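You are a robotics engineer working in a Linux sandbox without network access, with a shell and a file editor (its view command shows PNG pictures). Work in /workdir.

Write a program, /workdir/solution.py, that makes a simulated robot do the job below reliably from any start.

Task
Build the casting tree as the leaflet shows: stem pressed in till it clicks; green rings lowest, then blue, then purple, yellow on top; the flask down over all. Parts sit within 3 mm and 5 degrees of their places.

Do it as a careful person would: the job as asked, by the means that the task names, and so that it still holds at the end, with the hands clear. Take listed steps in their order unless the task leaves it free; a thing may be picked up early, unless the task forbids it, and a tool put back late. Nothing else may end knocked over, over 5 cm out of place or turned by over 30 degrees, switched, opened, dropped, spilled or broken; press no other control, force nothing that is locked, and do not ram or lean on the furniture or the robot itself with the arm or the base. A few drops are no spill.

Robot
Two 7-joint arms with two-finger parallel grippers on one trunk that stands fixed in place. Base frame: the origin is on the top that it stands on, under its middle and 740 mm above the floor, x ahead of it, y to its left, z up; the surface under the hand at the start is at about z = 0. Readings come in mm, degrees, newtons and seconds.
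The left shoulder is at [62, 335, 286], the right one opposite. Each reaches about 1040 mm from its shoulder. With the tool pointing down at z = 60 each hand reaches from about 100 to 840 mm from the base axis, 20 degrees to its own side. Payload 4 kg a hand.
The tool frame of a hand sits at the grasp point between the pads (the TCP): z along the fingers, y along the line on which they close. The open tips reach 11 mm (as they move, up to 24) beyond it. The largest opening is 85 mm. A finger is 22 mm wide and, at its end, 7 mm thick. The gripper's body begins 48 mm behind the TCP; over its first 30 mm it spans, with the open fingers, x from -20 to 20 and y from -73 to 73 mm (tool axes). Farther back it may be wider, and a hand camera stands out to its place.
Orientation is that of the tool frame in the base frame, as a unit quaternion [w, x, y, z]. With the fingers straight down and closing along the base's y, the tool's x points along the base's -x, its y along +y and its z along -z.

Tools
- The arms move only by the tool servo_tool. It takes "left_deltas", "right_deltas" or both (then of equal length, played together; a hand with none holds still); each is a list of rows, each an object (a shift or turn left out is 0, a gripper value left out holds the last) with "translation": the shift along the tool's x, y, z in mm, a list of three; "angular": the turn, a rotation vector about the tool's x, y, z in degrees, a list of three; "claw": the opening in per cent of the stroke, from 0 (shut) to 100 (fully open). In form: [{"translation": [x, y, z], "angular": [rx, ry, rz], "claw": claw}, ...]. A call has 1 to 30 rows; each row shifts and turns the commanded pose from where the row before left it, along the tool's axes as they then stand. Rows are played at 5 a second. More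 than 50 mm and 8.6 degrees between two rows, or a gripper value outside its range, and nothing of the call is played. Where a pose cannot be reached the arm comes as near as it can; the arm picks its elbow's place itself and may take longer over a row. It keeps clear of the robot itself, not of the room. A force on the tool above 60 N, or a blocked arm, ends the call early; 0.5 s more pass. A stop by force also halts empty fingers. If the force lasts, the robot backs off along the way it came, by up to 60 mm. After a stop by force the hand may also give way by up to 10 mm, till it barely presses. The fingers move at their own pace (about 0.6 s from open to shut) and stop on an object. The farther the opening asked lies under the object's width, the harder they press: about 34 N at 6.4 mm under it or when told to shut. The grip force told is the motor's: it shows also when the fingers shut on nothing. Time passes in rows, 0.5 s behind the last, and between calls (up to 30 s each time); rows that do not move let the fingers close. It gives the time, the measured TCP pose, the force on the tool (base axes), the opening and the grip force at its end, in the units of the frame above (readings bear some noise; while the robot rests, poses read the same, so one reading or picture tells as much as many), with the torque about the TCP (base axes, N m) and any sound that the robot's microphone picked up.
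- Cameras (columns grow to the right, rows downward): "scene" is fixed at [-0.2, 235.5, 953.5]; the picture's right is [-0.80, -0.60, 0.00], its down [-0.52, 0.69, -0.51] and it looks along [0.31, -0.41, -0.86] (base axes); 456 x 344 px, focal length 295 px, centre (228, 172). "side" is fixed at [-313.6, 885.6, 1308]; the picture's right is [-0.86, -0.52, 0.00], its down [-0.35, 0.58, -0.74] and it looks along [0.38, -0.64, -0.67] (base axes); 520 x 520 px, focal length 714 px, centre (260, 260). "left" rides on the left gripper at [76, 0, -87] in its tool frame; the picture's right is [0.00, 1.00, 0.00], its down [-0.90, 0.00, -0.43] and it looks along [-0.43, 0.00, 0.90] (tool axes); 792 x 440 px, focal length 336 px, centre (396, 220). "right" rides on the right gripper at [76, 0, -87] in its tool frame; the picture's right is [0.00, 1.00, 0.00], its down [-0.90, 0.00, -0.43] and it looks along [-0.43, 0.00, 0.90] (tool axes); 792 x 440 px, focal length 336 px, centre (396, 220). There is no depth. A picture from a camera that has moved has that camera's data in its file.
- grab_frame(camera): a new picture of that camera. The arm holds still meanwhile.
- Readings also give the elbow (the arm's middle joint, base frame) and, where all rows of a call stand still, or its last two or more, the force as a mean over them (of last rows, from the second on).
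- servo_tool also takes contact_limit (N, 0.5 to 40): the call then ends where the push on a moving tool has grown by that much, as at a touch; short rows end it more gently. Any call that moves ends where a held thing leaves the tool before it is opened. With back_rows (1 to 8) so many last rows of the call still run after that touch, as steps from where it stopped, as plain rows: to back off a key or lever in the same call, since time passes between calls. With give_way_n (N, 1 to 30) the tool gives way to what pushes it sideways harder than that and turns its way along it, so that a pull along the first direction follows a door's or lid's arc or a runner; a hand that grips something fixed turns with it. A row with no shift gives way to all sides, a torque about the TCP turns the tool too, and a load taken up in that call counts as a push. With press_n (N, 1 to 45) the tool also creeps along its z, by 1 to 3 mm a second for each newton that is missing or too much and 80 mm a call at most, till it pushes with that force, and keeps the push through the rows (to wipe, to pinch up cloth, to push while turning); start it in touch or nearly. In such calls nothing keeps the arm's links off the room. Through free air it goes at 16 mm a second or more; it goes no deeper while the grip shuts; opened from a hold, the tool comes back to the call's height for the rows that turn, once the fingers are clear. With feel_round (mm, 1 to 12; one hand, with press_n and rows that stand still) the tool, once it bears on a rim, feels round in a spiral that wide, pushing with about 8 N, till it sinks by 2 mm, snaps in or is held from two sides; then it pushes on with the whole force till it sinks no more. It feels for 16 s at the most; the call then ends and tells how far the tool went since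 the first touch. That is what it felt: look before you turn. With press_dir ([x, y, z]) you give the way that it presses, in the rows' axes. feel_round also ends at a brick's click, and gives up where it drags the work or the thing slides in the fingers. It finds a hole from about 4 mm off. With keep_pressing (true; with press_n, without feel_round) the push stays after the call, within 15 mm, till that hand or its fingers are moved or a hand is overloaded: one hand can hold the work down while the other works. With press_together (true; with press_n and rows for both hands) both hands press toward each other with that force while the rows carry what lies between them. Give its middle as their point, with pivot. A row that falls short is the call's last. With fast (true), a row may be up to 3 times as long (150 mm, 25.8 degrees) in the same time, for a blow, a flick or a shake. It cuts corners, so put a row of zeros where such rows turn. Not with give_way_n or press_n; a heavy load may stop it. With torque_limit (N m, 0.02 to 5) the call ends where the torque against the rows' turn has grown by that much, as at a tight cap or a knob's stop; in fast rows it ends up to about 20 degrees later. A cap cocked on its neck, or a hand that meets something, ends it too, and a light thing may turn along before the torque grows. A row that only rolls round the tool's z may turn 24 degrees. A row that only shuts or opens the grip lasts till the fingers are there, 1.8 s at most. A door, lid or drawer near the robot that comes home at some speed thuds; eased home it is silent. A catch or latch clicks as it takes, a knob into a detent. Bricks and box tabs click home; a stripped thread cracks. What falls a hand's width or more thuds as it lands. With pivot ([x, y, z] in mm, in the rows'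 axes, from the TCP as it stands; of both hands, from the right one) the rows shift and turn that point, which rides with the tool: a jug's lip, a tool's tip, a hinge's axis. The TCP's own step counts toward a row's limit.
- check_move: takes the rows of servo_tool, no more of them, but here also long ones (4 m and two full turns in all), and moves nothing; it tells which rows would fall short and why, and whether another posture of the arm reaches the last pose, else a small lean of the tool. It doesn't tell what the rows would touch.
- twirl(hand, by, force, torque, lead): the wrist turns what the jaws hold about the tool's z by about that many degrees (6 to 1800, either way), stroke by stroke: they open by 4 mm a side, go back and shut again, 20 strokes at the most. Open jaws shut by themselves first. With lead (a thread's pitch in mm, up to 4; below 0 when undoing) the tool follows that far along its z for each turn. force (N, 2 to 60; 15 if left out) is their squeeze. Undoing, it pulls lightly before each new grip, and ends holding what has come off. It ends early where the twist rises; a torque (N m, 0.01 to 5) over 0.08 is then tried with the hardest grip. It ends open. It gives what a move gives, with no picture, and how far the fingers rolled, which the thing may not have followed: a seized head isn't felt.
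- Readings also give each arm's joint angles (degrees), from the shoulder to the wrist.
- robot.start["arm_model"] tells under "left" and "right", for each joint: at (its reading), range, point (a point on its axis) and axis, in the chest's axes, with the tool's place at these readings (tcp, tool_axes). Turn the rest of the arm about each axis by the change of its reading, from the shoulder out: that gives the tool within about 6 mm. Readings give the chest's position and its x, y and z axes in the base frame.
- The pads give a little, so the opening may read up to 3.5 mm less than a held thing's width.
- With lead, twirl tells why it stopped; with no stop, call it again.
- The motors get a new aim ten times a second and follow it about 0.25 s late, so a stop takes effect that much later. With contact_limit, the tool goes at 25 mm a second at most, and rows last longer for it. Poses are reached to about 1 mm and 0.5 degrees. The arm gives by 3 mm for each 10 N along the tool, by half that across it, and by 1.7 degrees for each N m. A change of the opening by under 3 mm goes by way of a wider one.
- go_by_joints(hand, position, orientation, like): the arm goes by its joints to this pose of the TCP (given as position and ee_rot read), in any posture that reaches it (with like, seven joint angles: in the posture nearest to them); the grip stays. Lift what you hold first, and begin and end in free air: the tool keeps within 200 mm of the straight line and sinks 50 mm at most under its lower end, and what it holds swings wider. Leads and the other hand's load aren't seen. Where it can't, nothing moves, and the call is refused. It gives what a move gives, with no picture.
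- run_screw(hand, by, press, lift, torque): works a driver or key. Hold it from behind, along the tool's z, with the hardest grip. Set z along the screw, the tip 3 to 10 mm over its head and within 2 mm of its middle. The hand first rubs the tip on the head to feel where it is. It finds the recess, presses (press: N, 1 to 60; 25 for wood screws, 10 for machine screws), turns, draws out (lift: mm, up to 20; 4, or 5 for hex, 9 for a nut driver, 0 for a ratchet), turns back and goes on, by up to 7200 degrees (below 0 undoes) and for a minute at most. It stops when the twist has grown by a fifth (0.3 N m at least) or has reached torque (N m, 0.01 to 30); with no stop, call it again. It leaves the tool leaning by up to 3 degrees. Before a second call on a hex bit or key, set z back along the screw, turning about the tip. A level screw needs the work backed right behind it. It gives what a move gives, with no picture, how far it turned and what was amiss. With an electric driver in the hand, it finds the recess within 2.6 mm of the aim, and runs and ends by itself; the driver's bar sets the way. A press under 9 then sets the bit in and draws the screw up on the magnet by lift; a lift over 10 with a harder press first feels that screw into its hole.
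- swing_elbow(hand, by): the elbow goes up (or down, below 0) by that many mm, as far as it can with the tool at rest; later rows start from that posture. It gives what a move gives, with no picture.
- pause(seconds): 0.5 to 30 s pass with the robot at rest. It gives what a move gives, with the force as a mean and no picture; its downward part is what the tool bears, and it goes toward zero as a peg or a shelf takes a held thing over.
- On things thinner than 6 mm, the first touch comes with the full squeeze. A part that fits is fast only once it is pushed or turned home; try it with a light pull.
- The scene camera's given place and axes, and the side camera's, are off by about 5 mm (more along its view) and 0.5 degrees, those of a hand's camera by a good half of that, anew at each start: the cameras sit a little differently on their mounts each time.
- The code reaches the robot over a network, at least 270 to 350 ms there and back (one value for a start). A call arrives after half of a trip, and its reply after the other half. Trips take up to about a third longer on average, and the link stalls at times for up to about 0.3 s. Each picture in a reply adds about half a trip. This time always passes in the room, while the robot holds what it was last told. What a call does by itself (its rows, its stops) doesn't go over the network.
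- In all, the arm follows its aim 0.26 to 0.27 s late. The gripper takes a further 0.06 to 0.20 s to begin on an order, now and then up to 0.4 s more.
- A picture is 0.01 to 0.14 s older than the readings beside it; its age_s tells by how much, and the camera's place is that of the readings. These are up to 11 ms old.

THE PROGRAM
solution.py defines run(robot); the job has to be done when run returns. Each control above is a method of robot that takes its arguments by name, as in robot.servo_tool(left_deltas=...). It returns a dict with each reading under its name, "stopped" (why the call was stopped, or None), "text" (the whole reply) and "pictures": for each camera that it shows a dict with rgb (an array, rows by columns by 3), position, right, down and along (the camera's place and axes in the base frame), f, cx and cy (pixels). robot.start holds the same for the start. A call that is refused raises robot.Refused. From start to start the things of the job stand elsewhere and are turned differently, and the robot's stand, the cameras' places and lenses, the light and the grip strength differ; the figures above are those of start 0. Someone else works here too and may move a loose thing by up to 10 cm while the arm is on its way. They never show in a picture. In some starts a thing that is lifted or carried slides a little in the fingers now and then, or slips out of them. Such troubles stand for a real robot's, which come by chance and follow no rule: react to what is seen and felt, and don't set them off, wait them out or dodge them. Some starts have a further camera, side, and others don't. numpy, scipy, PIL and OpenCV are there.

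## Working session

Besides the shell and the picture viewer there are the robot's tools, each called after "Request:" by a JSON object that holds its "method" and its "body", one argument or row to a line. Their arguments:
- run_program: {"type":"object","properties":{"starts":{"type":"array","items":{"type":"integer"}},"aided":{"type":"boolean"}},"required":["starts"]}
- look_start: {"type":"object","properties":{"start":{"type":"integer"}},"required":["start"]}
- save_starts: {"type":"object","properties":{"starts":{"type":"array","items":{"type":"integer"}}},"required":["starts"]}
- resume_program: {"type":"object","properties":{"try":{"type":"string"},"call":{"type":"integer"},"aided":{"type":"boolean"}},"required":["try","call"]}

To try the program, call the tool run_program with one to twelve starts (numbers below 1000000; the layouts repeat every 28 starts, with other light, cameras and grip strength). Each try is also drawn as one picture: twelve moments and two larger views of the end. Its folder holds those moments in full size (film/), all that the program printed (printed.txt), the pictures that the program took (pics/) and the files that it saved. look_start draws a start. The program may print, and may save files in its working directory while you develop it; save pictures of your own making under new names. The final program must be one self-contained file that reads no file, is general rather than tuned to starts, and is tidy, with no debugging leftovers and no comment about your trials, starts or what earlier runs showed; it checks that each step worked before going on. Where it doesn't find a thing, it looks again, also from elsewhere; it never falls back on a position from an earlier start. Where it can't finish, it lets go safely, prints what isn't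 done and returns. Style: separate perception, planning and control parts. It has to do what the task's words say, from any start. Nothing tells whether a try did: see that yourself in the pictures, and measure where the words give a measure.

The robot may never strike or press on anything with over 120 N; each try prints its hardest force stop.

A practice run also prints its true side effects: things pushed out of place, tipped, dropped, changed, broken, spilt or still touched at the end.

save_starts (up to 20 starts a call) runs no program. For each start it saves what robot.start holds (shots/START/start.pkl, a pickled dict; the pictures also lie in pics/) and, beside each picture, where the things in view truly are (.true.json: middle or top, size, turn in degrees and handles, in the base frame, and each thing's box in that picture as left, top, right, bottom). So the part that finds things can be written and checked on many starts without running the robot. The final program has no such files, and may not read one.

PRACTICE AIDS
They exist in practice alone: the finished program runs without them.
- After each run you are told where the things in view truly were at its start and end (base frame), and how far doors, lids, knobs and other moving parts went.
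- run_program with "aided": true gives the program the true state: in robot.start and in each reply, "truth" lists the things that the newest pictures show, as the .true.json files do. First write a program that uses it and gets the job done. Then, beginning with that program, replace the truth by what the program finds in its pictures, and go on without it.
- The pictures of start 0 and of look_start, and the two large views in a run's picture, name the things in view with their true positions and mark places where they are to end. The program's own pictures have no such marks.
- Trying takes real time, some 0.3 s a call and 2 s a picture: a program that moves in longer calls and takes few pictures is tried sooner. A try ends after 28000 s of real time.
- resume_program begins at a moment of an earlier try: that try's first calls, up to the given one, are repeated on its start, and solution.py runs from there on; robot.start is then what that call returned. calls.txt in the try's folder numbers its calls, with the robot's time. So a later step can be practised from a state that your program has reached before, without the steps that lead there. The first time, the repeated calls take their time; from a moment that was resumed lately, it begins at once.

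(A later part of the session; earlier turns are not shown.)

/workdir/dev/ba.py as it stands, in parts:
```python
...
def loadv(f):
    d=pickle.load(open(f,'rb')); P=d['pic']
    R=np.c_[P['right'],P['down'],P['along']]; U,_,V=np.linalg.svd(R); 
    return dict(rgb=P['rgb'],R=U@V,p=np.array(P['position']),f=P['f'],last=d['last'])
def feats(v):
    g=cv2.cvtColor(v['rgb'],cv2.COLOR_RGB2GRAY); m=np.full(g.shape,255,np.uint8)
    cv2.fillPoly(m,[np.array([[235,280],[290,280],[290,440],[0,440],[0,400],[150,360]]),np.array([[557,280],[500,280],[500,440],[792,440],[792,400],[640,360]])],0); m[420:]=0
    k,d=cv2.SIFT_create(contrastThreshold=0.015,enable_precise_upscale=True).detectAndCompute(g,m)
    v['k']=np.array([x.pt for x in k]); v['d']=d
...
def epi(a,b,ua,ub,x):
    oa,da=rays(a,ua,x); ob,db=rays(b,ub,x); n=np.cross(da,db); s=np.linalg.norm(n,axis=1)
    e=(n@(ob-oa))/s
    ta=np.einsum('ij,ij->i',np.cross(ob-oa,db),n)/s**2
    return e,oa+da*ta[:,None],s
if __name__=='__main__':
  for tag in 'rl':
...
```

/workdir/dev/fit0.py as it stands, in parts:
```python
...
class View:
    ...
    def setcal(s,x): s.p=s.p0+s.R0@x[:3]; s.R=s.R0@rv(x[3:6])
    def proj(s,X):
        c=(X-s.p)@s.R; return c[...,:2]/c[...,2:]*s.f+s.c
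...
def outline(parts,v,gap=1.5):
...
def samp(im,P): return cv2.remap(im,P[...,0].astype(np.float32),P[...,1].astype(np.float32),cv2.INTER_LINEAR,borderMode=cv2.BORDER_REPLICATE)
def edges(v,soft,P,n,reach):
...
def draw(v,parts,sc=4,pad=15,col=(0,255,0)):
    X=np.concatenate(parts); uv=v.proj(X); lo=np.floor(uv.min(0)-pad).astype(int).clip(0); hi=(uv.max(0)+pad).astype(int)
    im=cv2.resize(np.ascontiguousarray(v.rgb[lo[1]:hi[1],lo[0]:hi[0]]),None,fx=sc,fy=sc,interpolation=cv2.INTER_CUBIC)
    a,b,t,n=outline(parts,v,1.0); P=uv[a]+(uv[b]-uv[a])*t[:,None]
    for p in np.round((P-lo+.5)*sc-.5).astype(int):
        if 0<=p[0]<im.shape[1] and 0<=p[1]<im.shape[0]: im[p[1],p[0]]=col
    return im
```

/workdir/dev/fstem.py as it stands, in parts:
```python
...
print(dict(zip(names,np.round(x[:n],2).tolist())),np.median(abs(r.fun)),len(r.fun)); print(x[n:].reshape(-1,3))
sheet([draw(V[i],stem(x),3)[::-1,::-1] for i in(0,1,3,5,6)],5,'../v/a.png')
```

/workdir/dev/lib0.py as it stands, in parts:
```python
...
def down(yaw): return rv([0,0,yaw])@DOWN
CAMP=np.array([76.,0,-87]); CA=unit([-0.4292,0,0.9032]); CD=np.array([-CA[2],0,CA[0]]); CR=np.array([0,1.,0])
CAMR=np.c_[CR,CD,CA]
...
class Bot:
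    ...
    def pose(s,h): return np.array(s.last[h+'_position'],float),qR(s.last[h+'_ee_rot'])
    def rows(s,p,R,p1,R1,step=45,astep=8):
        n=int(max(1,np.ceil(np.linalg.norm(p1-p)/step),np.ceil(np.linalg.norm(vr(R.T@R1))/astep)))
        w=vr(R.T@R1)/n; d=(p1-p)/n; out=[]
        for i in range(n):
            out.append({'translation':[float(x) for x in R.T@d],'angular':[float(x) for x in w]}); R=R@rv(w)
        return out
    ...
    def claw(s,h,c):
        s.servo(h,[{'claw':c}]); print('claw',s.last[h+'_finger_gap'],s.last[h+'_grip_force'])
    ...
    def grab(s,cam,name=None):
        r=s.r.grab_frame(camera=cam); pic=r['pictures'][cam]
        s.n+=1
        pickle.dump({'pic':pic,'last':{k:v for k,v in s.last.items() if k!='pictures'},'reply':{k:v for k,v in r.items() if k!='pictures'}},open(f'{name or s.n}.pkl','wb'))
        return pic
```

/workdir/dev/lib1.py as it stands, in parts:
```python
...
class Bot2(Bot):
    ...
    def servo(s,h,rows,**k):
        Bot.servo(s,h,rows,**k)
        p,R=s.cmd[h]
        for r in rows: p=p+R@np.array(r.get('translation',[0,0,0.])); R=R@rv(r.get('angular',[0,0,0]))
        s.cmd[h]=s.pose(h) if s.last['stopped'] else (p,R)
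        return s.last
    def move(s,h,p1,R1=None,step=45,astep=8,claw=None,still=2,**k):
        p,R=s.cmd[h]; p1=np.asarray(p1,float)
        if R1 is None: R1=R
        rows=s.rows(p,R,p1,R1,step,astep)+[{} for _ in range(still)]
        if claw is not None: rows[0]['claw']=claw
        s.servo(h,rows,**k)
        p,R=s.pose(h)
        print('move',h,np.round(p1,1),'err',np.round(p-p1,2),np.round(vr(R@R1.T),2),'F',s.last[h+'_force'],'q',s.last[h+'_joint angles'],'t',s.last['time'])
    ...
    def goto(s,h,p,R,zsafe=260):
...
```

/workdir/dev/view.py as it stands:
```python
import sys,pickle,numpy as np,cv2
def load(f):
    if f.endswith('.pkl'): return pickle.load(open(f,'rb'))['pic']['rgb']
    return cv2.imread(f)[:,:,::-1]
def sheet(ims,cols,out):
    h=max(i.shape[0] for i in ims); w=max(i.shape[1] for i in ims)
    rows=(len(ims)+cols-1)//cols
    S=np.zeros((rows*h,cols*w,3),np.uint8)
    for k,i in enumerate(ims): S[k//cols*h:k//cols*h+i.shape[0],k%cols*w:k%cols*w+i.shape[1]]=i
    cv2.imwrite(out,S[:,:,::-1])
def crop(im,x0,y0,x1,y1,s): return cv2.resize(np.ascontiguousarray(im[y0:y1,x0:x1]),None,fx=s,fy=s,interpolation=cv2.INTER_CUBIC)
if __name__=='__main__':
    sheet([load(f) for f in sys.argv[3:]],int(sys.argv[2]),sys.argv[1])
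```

View /workdir/v/a.png

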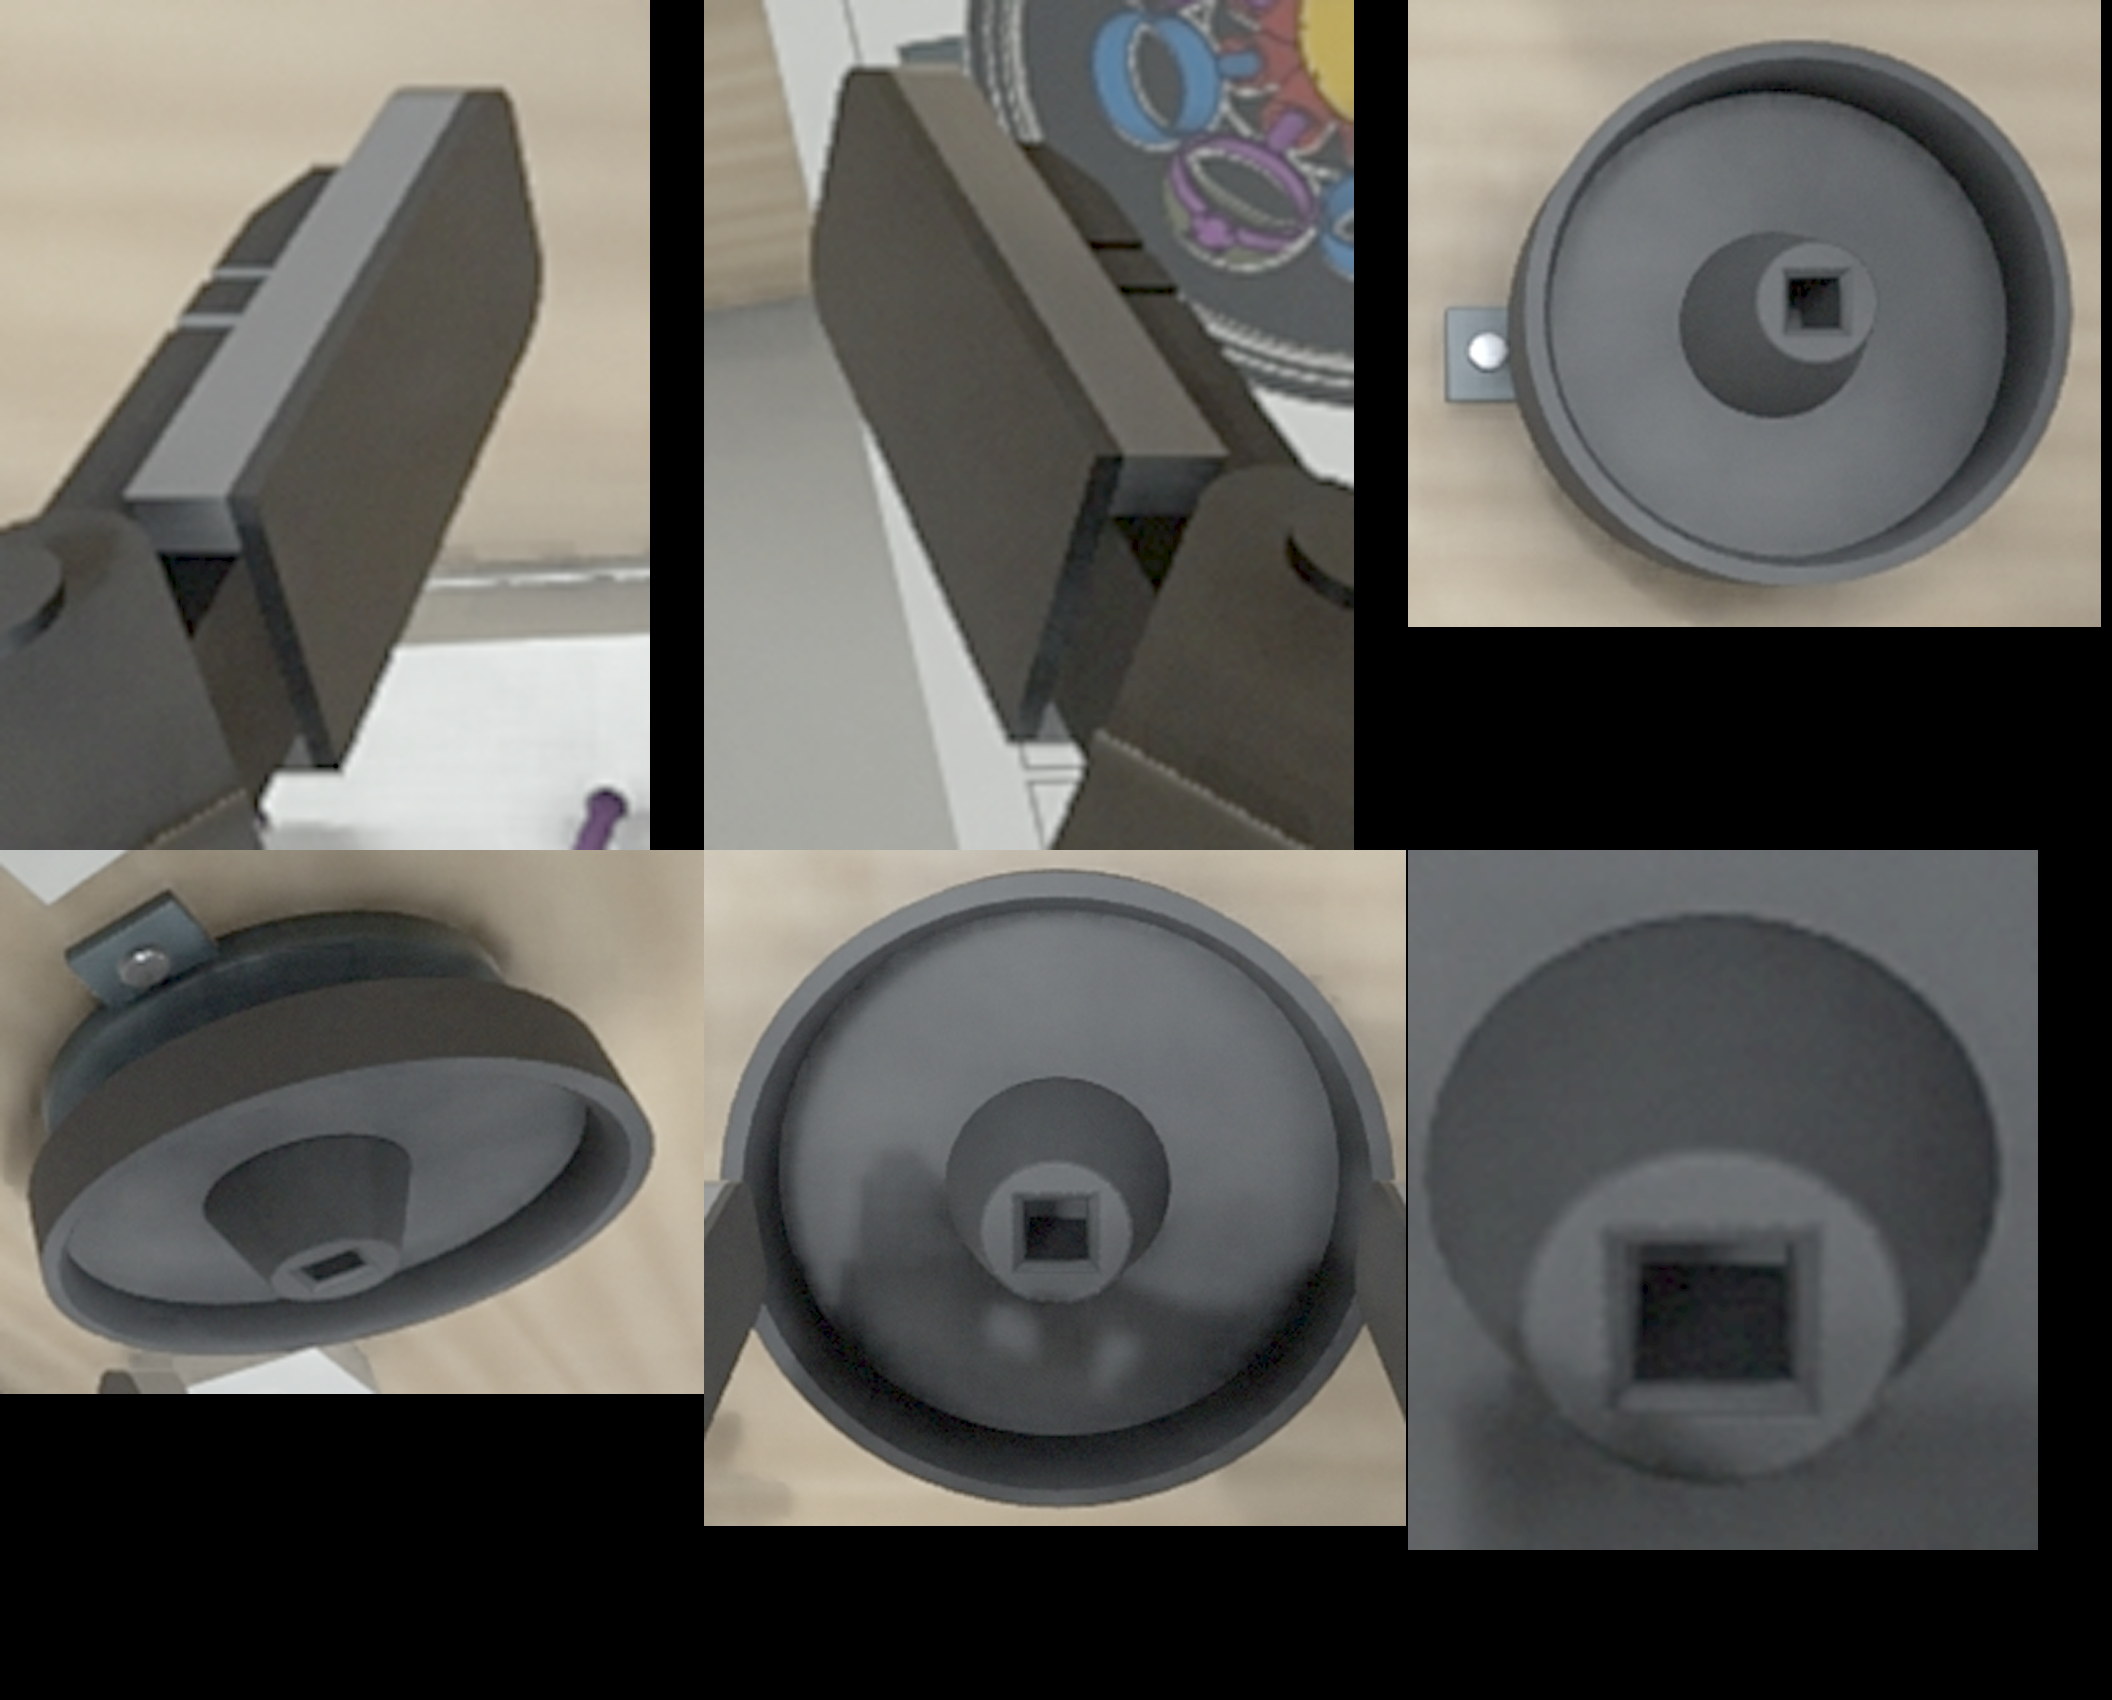

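```bash
cd /workdir/dev; cat > fpad.py <<'E'
from fit0 import *
import ba,itertools,glob
from view import sheet
def pads(g,tip,ln,rc,th,xo=0):
    t=np.radians([0,22.5,45,67.5,90]); poly=[(sx*(11-rc+rc*np.cos(a))+xo,tip-rc+rc*np.sin(a)) for sx in(1,-1) for a in t]+[(11+xo,tip-ln),(-11+xo,tip-ln)]
    return [np.array([[x,s*y,z] for x,z in poly for y in(g/2,g/2+th)]) for s in(-1,1)]
def toolview(f,cal):
    v=View(f); v.p0=CAMP.copy(); v.R0=CAMR.copy(); v.setcal(cal); return v
def pad_obs(v,parts,reach):
    X=np.concatenate(parts); a,b,t,n=outline(parts,v,1.5); X3=X[a]+(X[b]-X[a])*t[:,None]; uv=v.proj(X); P=uv[a]+(uv[b]-uv[a])*t[:,None]
    keep=((abs(X3[:,1])<43.5)&(X3[:,2]>-22))|(X3[:,2]>3)
    a,b,t,n,P=a[keep],b[keep],t[keep],n[keep],P[keep]
    g=np.log(v.im.mean(2)+15); d,ok=edges(v,-g/0.8,P,n,reach)
    return a[ok],b[ok],t[ok],n[ok],(P+n*d[:,None])[ok]
if __name__=='__main__':
  data={}
  for tag in 'lr':
    fs=sorted(glob.glob(f'../runs/007_start0/{tag}[0-9]*.pkl'))+sorted(glob.glob(f'../runs/007_start0/s{tag}*.pkl'))
    V=[ba.loadv(f) for f in fs]
    for v in V: ba.feats(v)
    M=[]; c0=np.r_[{'l':[-0.1,-0.2,-0.5,-0.08,-0.09,0],'r':[2.0,-4.3,-2.0,.35,-.18,.25]}[tag],0,0,0]
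    for i,j in itertools.combinations(range(len(V)),2):
        m=[a for a,b in cv2.BFMatcher().knnMatch(V[i]['d'],V[j]['d'],k=2) if a.distance<0.7*b.distance]
        if len(m)<6: continue
        ua=V[i]['k'][[a.queryIdx for a in m]]; ub=V[j]['k'][[a.trainIdx for a in m]]
        e,X,s=ba.epi(V[i],V[j],ua,ub,c0); ok=(abs(e)<2)&(s>0.08)&(X[:,2]>-20)&(X[:,2]<280)
        if ok.sum()>8: M.append((i,j,ua[ok],ub[ok]))
    data[tag]=(V,M,[toolview(f,c0[:6]) for f in fs],c0[:6])
  x=np.r_[data['l'][3],data['r'][3],11,37.5,3,7.5,0,85.25]
  for reach in(5,3,2,1.5):
    obs={}
    for k,tag in enumerate('lr'):
        obs[tag]=[]
        for v in data[tag][2]: v.setcal(x[6*k:6*k+6]); obs[tag].append(pad_obs(v,pads(x[17],*x[12:17]),reach))
    def res(x,split=False):
        r=[];r2=[]; X=np.concatenate(pads(x[17],*x[12:17]))
        for k,tag in enumerate('lr'):
            V,M,T,_=data[tag]; c=x[6*k:6*k+6]
            r+=[ba.epi(V[i],V[j],ua,ub,np.r_[c,0,0,0])[0]*min(1,(20/len(ua))**.5) for i,j,ua,ub in M]
            T[0].setcal(c); uv=T[0].proj(X)
            r2+=[((uv[a]+(uv[b]-uv[a])*t[:,None]-Q)*n).sum(1)*.5 for a,b,t,n,Q in obs[tag]]
        if split: return np.concatenate(r),np.concatenate(r2)*2
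        return np.concatenate(r+r2+[[(x[13]-37.5),(x[17]-85.25)*.01]])
    r=least_squares(res,x,loss='cauchy',f_scale=0.3); x=r.x
    print(x,[np.median(abs(e)) for e in res(x,True)])
  print(np.sqrt(np.diag(np.linalg.inv(r.jac.T@r.jac)))*.3)
  sheet([draw(data[t][2][i],[pads(x[17],*x[12:17])[k]],5) for t,i in(('l',0),('r',3)) for k in(0,1)],4,'../v/a.png')
E
python3 fpad.py
```

```text
[ 0.06  0.01 -0.55 -0.06 -0.11 -0.06  1.98 -4.56 -2.16  0.34 -0.2   0.09 11.43 37.45  4.99  6.46 -0.17 85.68] [np.float64(0.13278944269078974), np.float64(0.10693836383269265)]
[ 0.06  0.02 -0.56 -0.06 -0.11 -0.06  2.   -4.58 -2.17  0.33 -0.2   0.08 12.14 37.5   4.76  6.62 -0.77 86.27] [np.float64(0.13267905652398532), np.float64(0.09428753468255605)]
[ 0.06  0.02 -0.56 -0.06 -0.11 -0.06  2.   -4.58 -2.18  0.33 -0.2   0.08 12.16 37.5   4.76  6.61 -0.78 86.28] [np.float64(0.13263832879333673), np.float64(0.09247413068335414)]
[ 0.06  0.02 -0.56 -0.06 -0.11 -0.06  2.   -4.58 -2.18  0.33 -0.2   0.08 12.15 37.5   4.76  6.61 -0.78 86.28] [np.float64(0.13271123831250933), np.float64(0.09241028118575992)]
[0.01 0.05 0.07 0.01 0.   0.01 0.02 0.05 0.07 0.01 0.   0.01 0.2  0.3  0.08 0.04 0.17 0.17]
```

View /workdir/v/a.png

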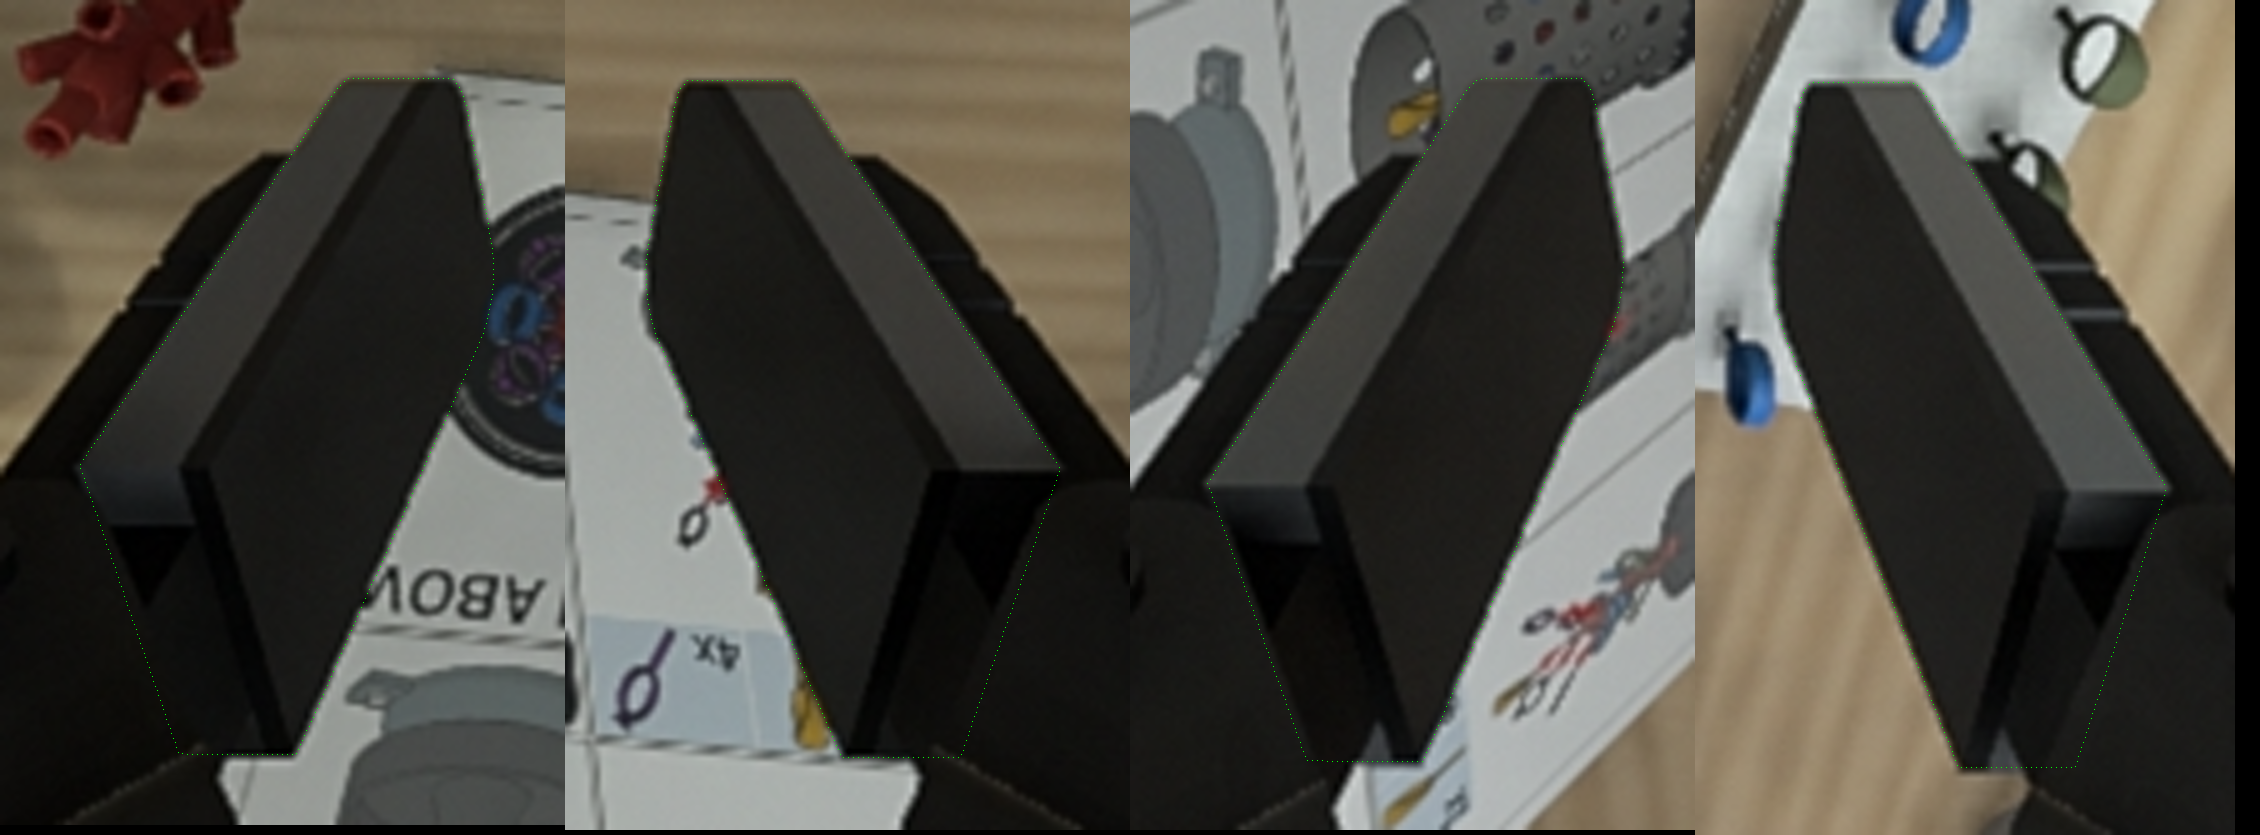

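```bash
cd /workdir/dev; sed -i 's/(x\[17\]-85.25)\*.01\]/(x[17]-85.25)*.01,x[16]*50]/' fpad.py; python3 fpad.py | tail -2; cat > cal0.py <<'E'
from fit0 import *
CAL={'left':np.array([0.06,0.02,-0.56,-0.06,-0.11,-0.06]),'right':np.array([2.,-4.58,-2.18,0.33,-0.2,0.08])}
BIAS={'left':np.array([-0.7,1.5,-0.93]),'right':np.array([-0.45,0.53,-0.2])}
def V0(f,h):
    v=View(f); v.p0=v.p0-BIAS[h]; v.setcal(CAL[h]); return v
E
cat > fbase.py <<'E'
from cal0 import *
from view import sheet
import glob
V=[V0(f'../runs/{n}.pkl','right') for n in '004_start0/base 004_start0/stem0 004_start0/stem2 004_start0/claw 006_start0/s3 006_start0/after 007_start0/sr2 007_start0/sr3 007_start0/sr4 005_start0/b0'.split()]
# circles: (r,z) with gradient search
C=np.array([[56,46],[52.5,46],[51.5,35],[20,35],[11.5,53],[56,27.]]); x=np.r_[353,-151.5,C.ravel()]
t=np.radians(np.arange(0,360,3)); E=np.c_[np.cos(t),np.sin(t),0*t]
def pts(x,k): return E*x[2+2*k]+[x[0],x[1],x[3+2*k]]
for reach in(3,2,1.5,1,1):
    obs=[]
    for v in V:
        g=np.log(cv2.GaussianBlur(v.im.mean(2),(0,0),0.6)+10)
        for k in range(6):
            X=pts(x,k); P=v.proj(X); n=v.proj(X+np.c_[-E[:,1],E[:,0],E[:,2]]*.1)-P; n=np.c_[n[:,1],-n[:,0]]; n/=np.linalg.norm(n,axis=1,keepdims=True)
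            o=np.arange(-reach-.75,reach+.76,.25); s=samp(g,P[:,None]+n[:,None]*o[None,:,None]); gr=abs(s[:,4:]-s[:,:-4]); j=gr.argmax(1); d=o[2:-2][j]
            tc=(v.p-X); face=(tc*E).sum(1)/tc[:,2]
            vis=[face>-9,face>-9,face<0,face>-0.3,face>-9,face>0.1][k]
            ok=vis&(gr.max(1)>0.07)&(j>0)&(j<gr.shape[1]-1)&(P[:,0]>3)&(P[:,0]<788)&(P[:,1]>3)&(P[:,1]<436)
            obs.append((v,k,ok,n[ok],(P+n*d[:,None])[ok]))
    res=lambda x:np.concatenate([((v.proj(pts(x,k)[ok])-Q)*n).sum(1) for v,k,ok,n,Q in obs])
    r=least_squares(res,x,loss='cauchy',f_scale=.4); x=r.x
print(x[:2],x[2:].reshape(-1,2),np.median(abs(r.fun)))
def top(v,c,z,half,res):
    a=np.arange(-half,half+.001,res); X=np.stack(np.broadcast_arrays(c[0]-a[:,None],c[1]-a[None,:],z),-1); return samp(v.rgb,v.proj(X))
g=lambda a:(255*(a/255.)**0.5).astype(np.uint8)
ims=[g(top(V[i],x[:2],x[11],15,.05)) for i in(0,5,9)]+[g(top(V[i],x[:2],4,90,.3)) for i in(1,2,8)]
for im in ims:
    for k in range(0,601,100): im[k,::6]=(0,255,0); im[::6,k]=(0,255,0)
sheet(ims,3,'../v/a.png')
E
python3 fbase.py
```

```text
[ 0.06 -0.02 -0.58 -0.07 -0.11 -0.06  1.97 -4.56 -2.19  0.34 -0.19  0.08 11.3  37.5   5.06  6.44 -0.   85.54] [np.float64(0.1332406243070165), np.float64(0.09545429435727046)]
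[0.01 0.05 0.07 0.01 0.   0.01 0.02 0.05 0.07 0.01 0.   0.01 0.07 0.3  0.04 0.02 0.01 0.04]
[ 352.72 -151.42] [[56.09 46.02]
 [53.93 45.36]
 [51.43 35.82]
 [20.59 35.25]
 [ 9.49 52.74]
 [54.6  25.05]] 0.4764449965450032
```

View /workdir/v/a.png

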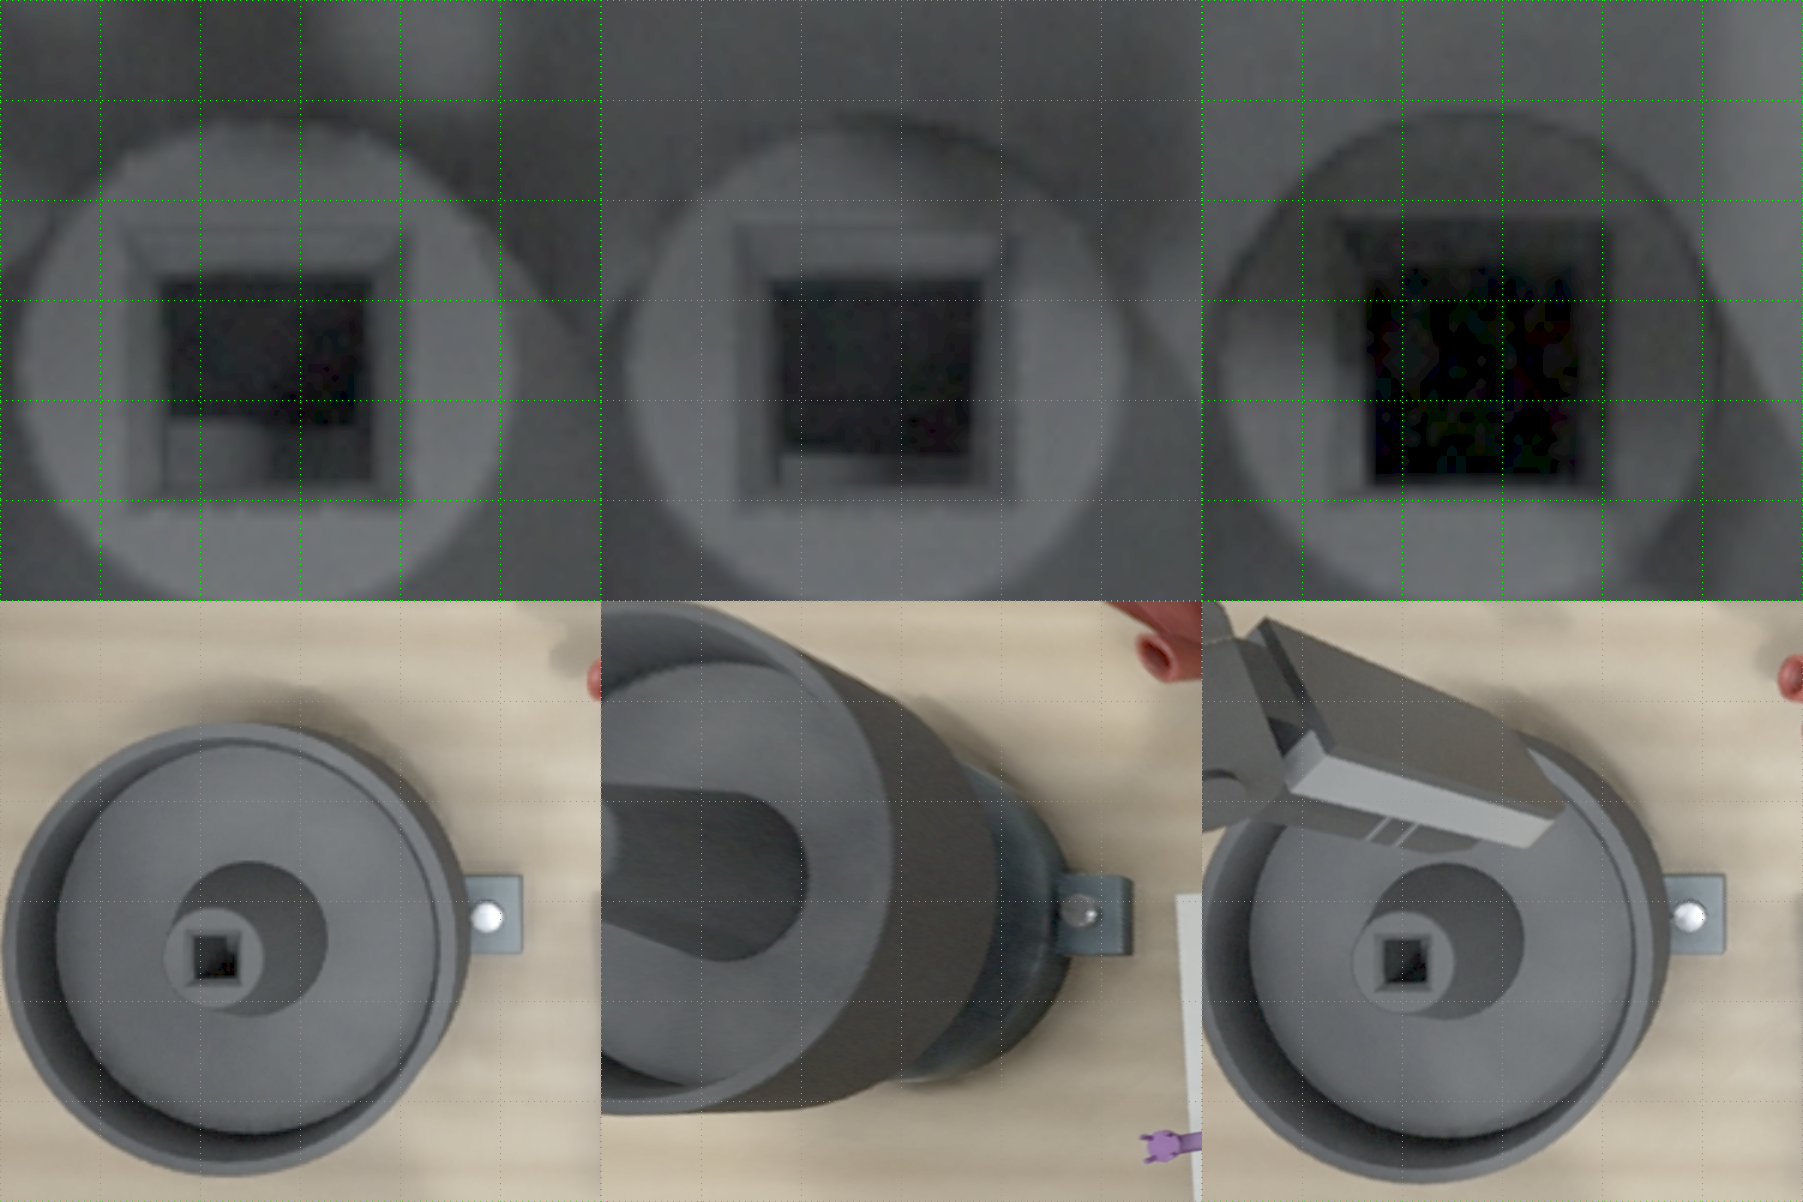

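```bash
cd /workdir/dev; sed -i 's/np.r_\[353,-151.5,C.ravel()\]/np.r_[349,-150,C.ravel()]/; s/C=np.array(.*\]\]); x=/C=np.array([[57.5,46],[54,46],[52,34],[20,34],[12.5,52],[57.5,27.]]); x=/; s/for reach in(3,2,1.5,1,1)/for reach in(4,3,3,2,2,1.5,1,1)/' fbase.py; python3 fbase.py
python3 - <<'E'
from cal0 import *
from view import sheet
V=[V0(f'../runs/007_start0/{n}.pkl',{'l':'left','r':'right'}[n[0]]) for n in 'r0 r2 r7 l0 l7 l8'.split()]
sheet([v.rgb for v in V],2,'../v/a.png')
E
```

```text
[ 348.7  -149.93] [[57.92 45.75]
 [53.97 46.04]
 [51.63 34.4 ]
 [20.79 34.05]
 [12.31 53.82]
 [57.62 26.57]] 0.2530420653225954
```

View /workdir/v/a.png

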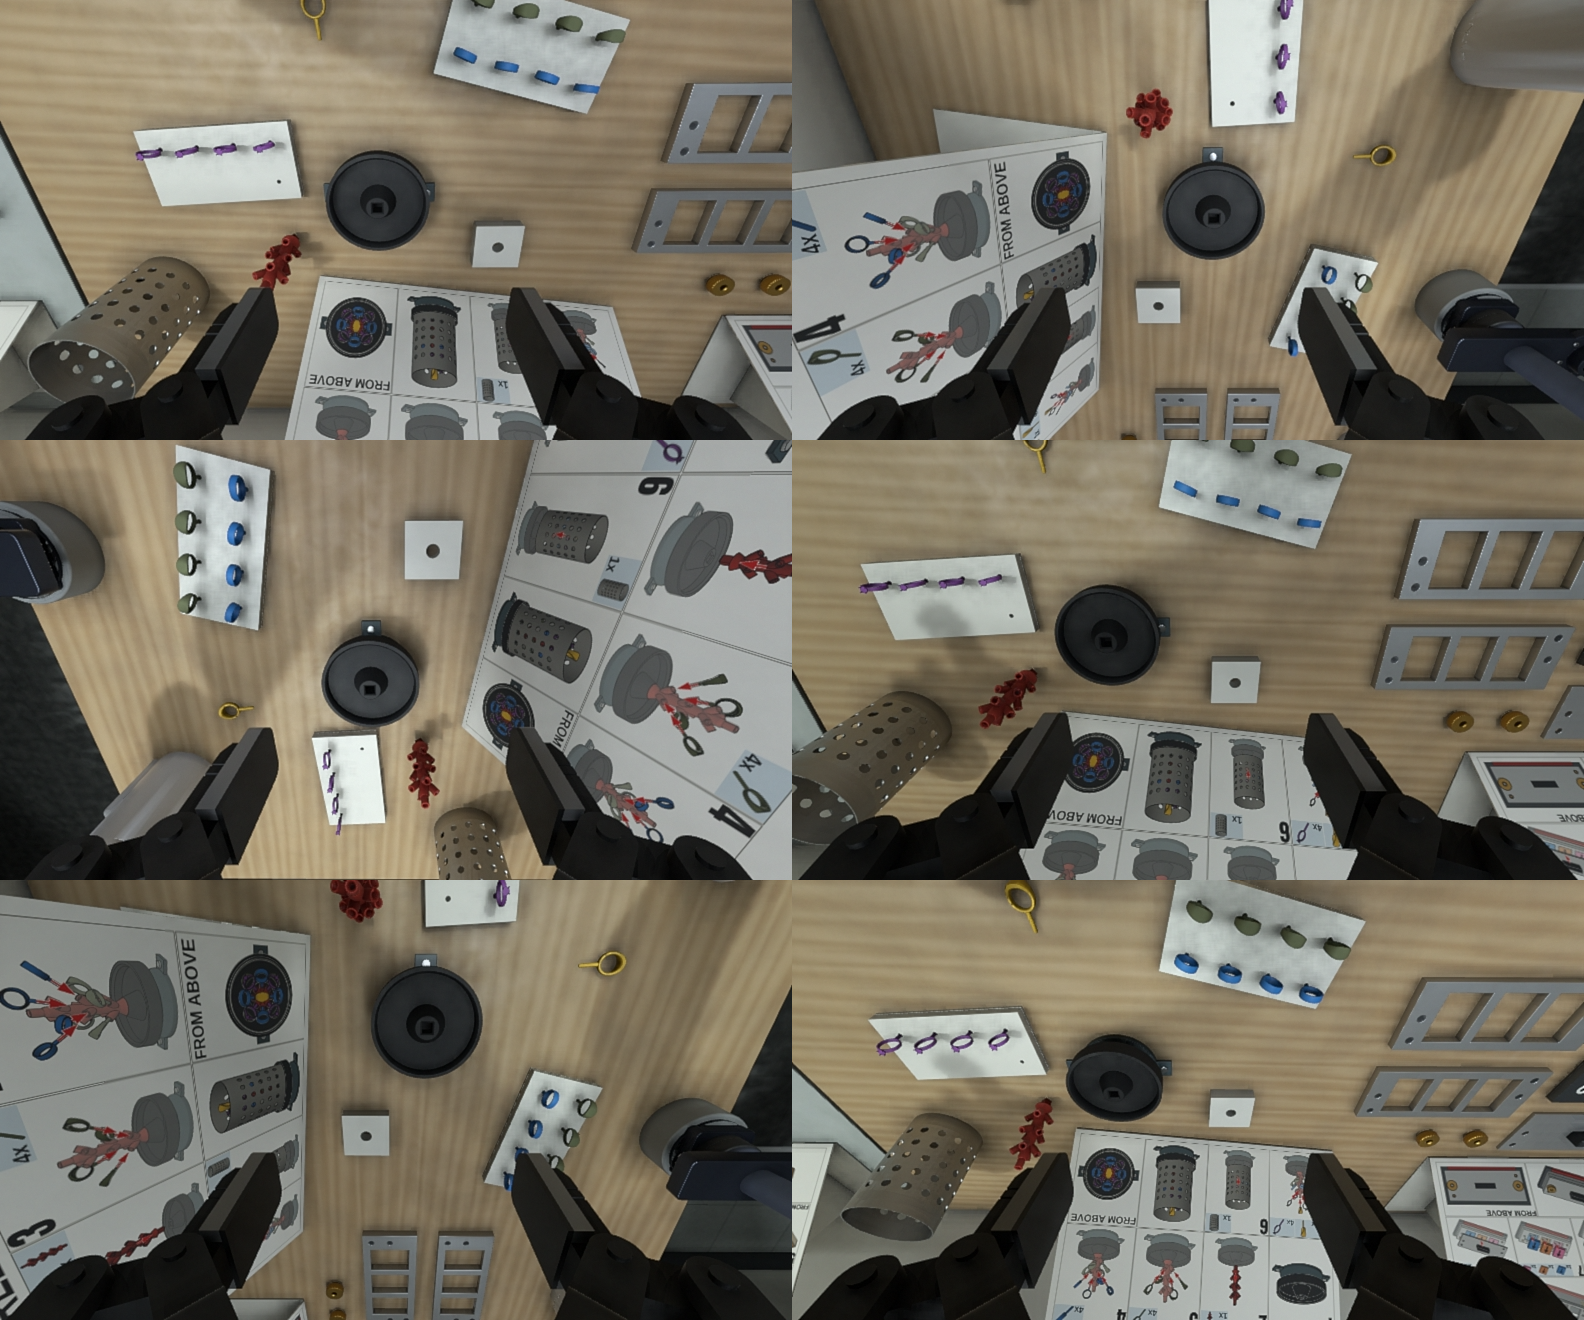

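```bash
cd /workdir/dev; cat > lib2.py <<'E'
def show(b,h,t=''):
    L=b.last; ex={k:v for k,v in L.items() if k not in('text','truth','pictures','time','stopped') and not k.startswith(('left','right','chest'))}
    print(t,L['time'],L[h+'_position'],'F',L[h+'_force'],'mean',L.get(h+'_mean force'),'M',L[h+'_moment'],'gap',L[h+'_finger_gap'],L[h+'_grip_force'],(L['stopped'] or '')[:90],ex or '')
def precise(b,h,p,R,tol=0.35):
    b.move(h,p,R)
    for i in range(4):
        pm,Rm=b.pose(h); e=np.asarray(p)-pm
        if np.linalg.norm(e)<tol: break
        pc,Rc=b.cmd[h]; b.servo(h,b.rows(pc,Rc,pc+e*0.8,Rc)+[{},{}]); print('   corr',np.round(b.pose(h)[0]-p,2))
def tr(b,name):
    for t in b.last['truth']:
        if name in t['name']: print('   T',t['name'],t['centre'],t['yaw'],t['tilt'],t['foot_top_z'])
E
cat > e5.py <<'E'
def run(robot):
    b=Bot2(robot); np.set_printoptions(suppress=True); h='right'
    b.move('left',[400,330,350],down(-30))
    S=np.array([412.6,-265.1,0]); B=np.array([348.8,-149.95,0])
    b.goto(h,S+[0,0,200],down(90),200)
    b.move(h,S+[0,0,160],down(90),claw=25); b.grab(h,'pre')
    precise(b,h,S+[0,0,127.5],down(90))
    b.claw(h,0); show(b,h,'grip'); b.grab(h,'grip')
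    b.move(h,S+[0,0,215],down(90)); show(b,h,'lift'); b.grab(h,'lift'); tr(b,'stem')
    precise(b,h,B+[0,0,127.5+58],down(90+56.3)); b.grab(h,'over'); tr(b,'stem')
    for k in range(22):
        b.servo(h,[{'translation':[0,0,1.5 if k<10 else 1]},{},{}]); show(b,h,f'in{k}')
        if b.last[h+'_force'][2]>35: break
    print(b.last['text'])
    b.grab(h,'in'); tr(b,'stem')
    b.claw(h,30); show(b,h,'open')
    b.move(h,B+[0,0,230],down(90+56.3)); b.grab(h,'out'); tr(b,'stem')
E
cat lib0.py lib1.py lib2.py e5.py > ../solution.py
```

```text
(no output)
```

Request:
{"method": "run_program", "body": {
  "starts": [0],
  "aided": true
}}

```text
start 0: the program ran to its end; ended at 64 s after 43 calls; force stops 0; side effects: none; picture: runs/008_start0/film.png
truly, at the start (base frame, mm): signet ring pattern middle [184.0, 71.0, 26.0], turned -97.0 degrees; signet ring pattern middle [174.0, 30.0, 26.0], turned -109.0 degrees; signet ring pattern middle [164.0, -11.0, 26.0], turned -101.0 degrees; signet ring pattern middle [154.0, -52.0, 26.0], turned -113.0 degrees; plain band pattern middle [229.0, 60.0, 25.0], turned -97.0 degrees; plain band pattern middle [219.0, 19.0, 25.0], turned -109.0 degrees; plain band pattern middle [209.0, -22.0, 25.0], turned -101.0 degrees; plain band pattern middle [199.0, -63.0, 25.0], turned -113.0 degrees; claw ring pattern middle [285.0, -270.0, 26.0], turned -80.0 degrees; claw ring pattern middle [287.0, -312.0, 26.0], turned -92.0 degrees; crest ring pattern middle [161.0, -209.0, 4.0], turned -85.0 degrees; casting flask middle [492.0, -448.0, 76.0], turned 159.0 degrees; wax stem middle [412.0, -265.0, 58.0], turned -146.0 degrees; green case middle [359.0, -655.0, 13.0], turned -87.0 degrees; casting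 tree leaflet middle [593.0, -40.0, 133.0], turned -98.0 degrees; blue case middle [279.0, -650.0, 13.0], turned -94.0 degrees
truly, at the end (base frame, mm): signet ring pattern middle [184.0, 71.0, 26.0], turned -97.0 degrees; signet ring pattern middle [174.0, 30.0, 26.0], turned -109.0 degrees; signet ring pattern middle [164.0, -11.0, 26.0], turned -101.0 degrees; signet ring pattern middle [154.0, -52.0, 26.0], turned -113.0 degrees; plain band pattern middle [229.0, 60.0, 25.0], turned -97.0 degrees; plain band pattern middle [219.0, 19.0, 25.0], turned -109.0 degrees; plain band pattern middle [209.0, -22.0, 25.0], turned -101.0 degrees; plain band pattern middle [199.0, -63.0, 25.0], turned -113.0 degrees; claw ring pattern middle [285.0, -270.0, 26.0], turned -80.0 degrees; claw ring pattern middle [287.0, -312.0, 26.0], turned -92.0 degrees; claw ring pattern middle [290.0, -354.0, 26.0], turned -84.0 degrees; claw ring pattern middle [292.0, -396.0, 26.0], turned -96.0 degrees; crest ring pattern middle [161.0, -209.0, 4.0], turned -85.0 degrees; casting flask middle [492.0, -448.0, 76.0], turned 159.0 degrees; wax stem middle [349.0, -150.0, 96.0], turned -90.0 degrees; stem rest middle [419.0, 0.0, 9.0], turned -90.0 degrees
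truly, parts that move: mailer left lid wing turns from 90 (shut) to 0 (open) degrees: 0 at the start, 0 to 0 on the way, 0 at the end
[348.9, -149.8, 167.7] F [-0.6, -0.2, -0.6] mean [0.23, 0.36, -0.39] M [0.0, -0.05, 0.01] gap 9.7 33.6  
in13 47.5 [348.8, -149.7, 166.5] F [0.5, 0.5, 0.5] mean [0.08, 0.22, -0.17] M [-0.04, 0.02, -0.02] gap 9.7 33.3  
in14 49.0 [348.9, -149.7, 166.0] F [0.6, -1.0, 0.5] mean [0.21, -0.12, 1.36] M [-0.02, -0.06, -0.01] gap 9.7 34.0  
in15 50.5 [349.3, -150.0, 165.2] F [1.2, -2.1, -0.1] mean [1.04, -1.49, 0.92] M [0.04, 0.01, 0.0] gap 9.7 33.7  {'heard': 'snap'}
in16 51.9 [349.3, -150.0, 165.2] F [1.7, -2.4, 1.5] mean [1.68, -2.99, 2.66] M [-0.02, 0.03, -0.03] gap 9.7 33.5  
in17 53.4 [349.3, -150.0, 165.2] F [1.9, -3.7, 5.3] mean [1.08, -2.89, 5.07] M [0.0, 0.05, -0.01] gap 9.7 33.7  
in18 54.9 [349.3, -149.9, 165.2] F [0.3, -3.8, 7.4] mean [0.97, -3.88, 7.56] M [-0.04, 0.07, -0.04] gap 9.7 33.5  
in19 56.4 [349.3, -149.9, 165.2] F [0.9, -3.1, 9.7] mean [-0.03, -4.32, 9.9] M [-0.09, 0.04, 0.03] gap 9.7 33.7  
in20 57.9 [349.3, -149.9, 165.2] F [-0.5, -4.3, 12.1] mean [-0.46, -4.65, 11.9] M [-0.07, 0.08, -0.03] gap 9.7 33.4  
in21 59.4 [349.4, -149.9, 165.2] F [-0.9, -4.3, 14.6] mean [-0.52, -5.14, 14.53] M [-0.06, 0.06, 0.01] gap 9.7 33.8  
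time: 59.4
left_position: [399.6, 330.9, 350.0]
left_ee_rot: [0.001, 0.259, 0.966, -0.001]
left_force: [0.4, 0.2, 0.2]
left_mean force: [-0.14, -0.14, -0.15]
left_moment: [0.0, 0.01, 0.01]
left_finger_gap: 85.2
left_grip_force: 0.1
left_joint angles: [-62.2, 29.7, -96.1, 93.1, 29.4, 90.1, 175.4]
left_elbow: [143.6, 517.1, 655.8]
right_position: [349.4, -149.9, 165.2]
right_ee_rot: [0.0, 0.957, -0.291, 0.001]
right_force: [-0.9, -4.3, 14.6]
right_mean force: [-0.52, -5.14, 14.53]
right_moment: [-0.06, 0.06, 0.01]
right_finger_gap: 9.7
right_grip_force: 33.8
right_joint angles: [21.8, 16.2, -12.2, 117.7, 4.8, 46.5, -70.6]
right_elbow: [170.6, -291.7, 688.5]
right joints allow a turn about the tool's z of: [190.0, -320.0]
chest position: [0.0, 0.0, 285.8]
chest axes: [[1.0, 0.0, 0.0002], [0.0, 1.0, -0.0001], [-0.0002, 0.0001, 1.0]]
   T wax stem [349.0, -150.0, 96.0] -90.0 0 [38.0, 154.0]
   T stem rest [419.0, 0.0, 9.0] -90.0 0 [0.0, 18.0]
claw 25.5 0.1
open 61.7 [349.4, -150.0, 165.2] F [0.5, 0.2, 0.2] mean [0.04, -0.25, -0.22] M [-0.03, -0.03, 0.0] gap 25.5 0.1  
move right [ 348.8 -150.   230. ] err [ 0.3  -0.35 -0.6 ] [-0.03 -0.11 -0.13] F [0.2, -0.4, 0.1] q [20.9, 10.2, -12.6, 111.0, 2.6, 59.0, -68.4] t 63.4
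   T wax stem [349.0, -150.0, 96.0] -90.0 0 [38.0, 154.0]
   T stem rest [419.0, 0.0, 9.0] -90.0 0 [0.0, 18.0]
```

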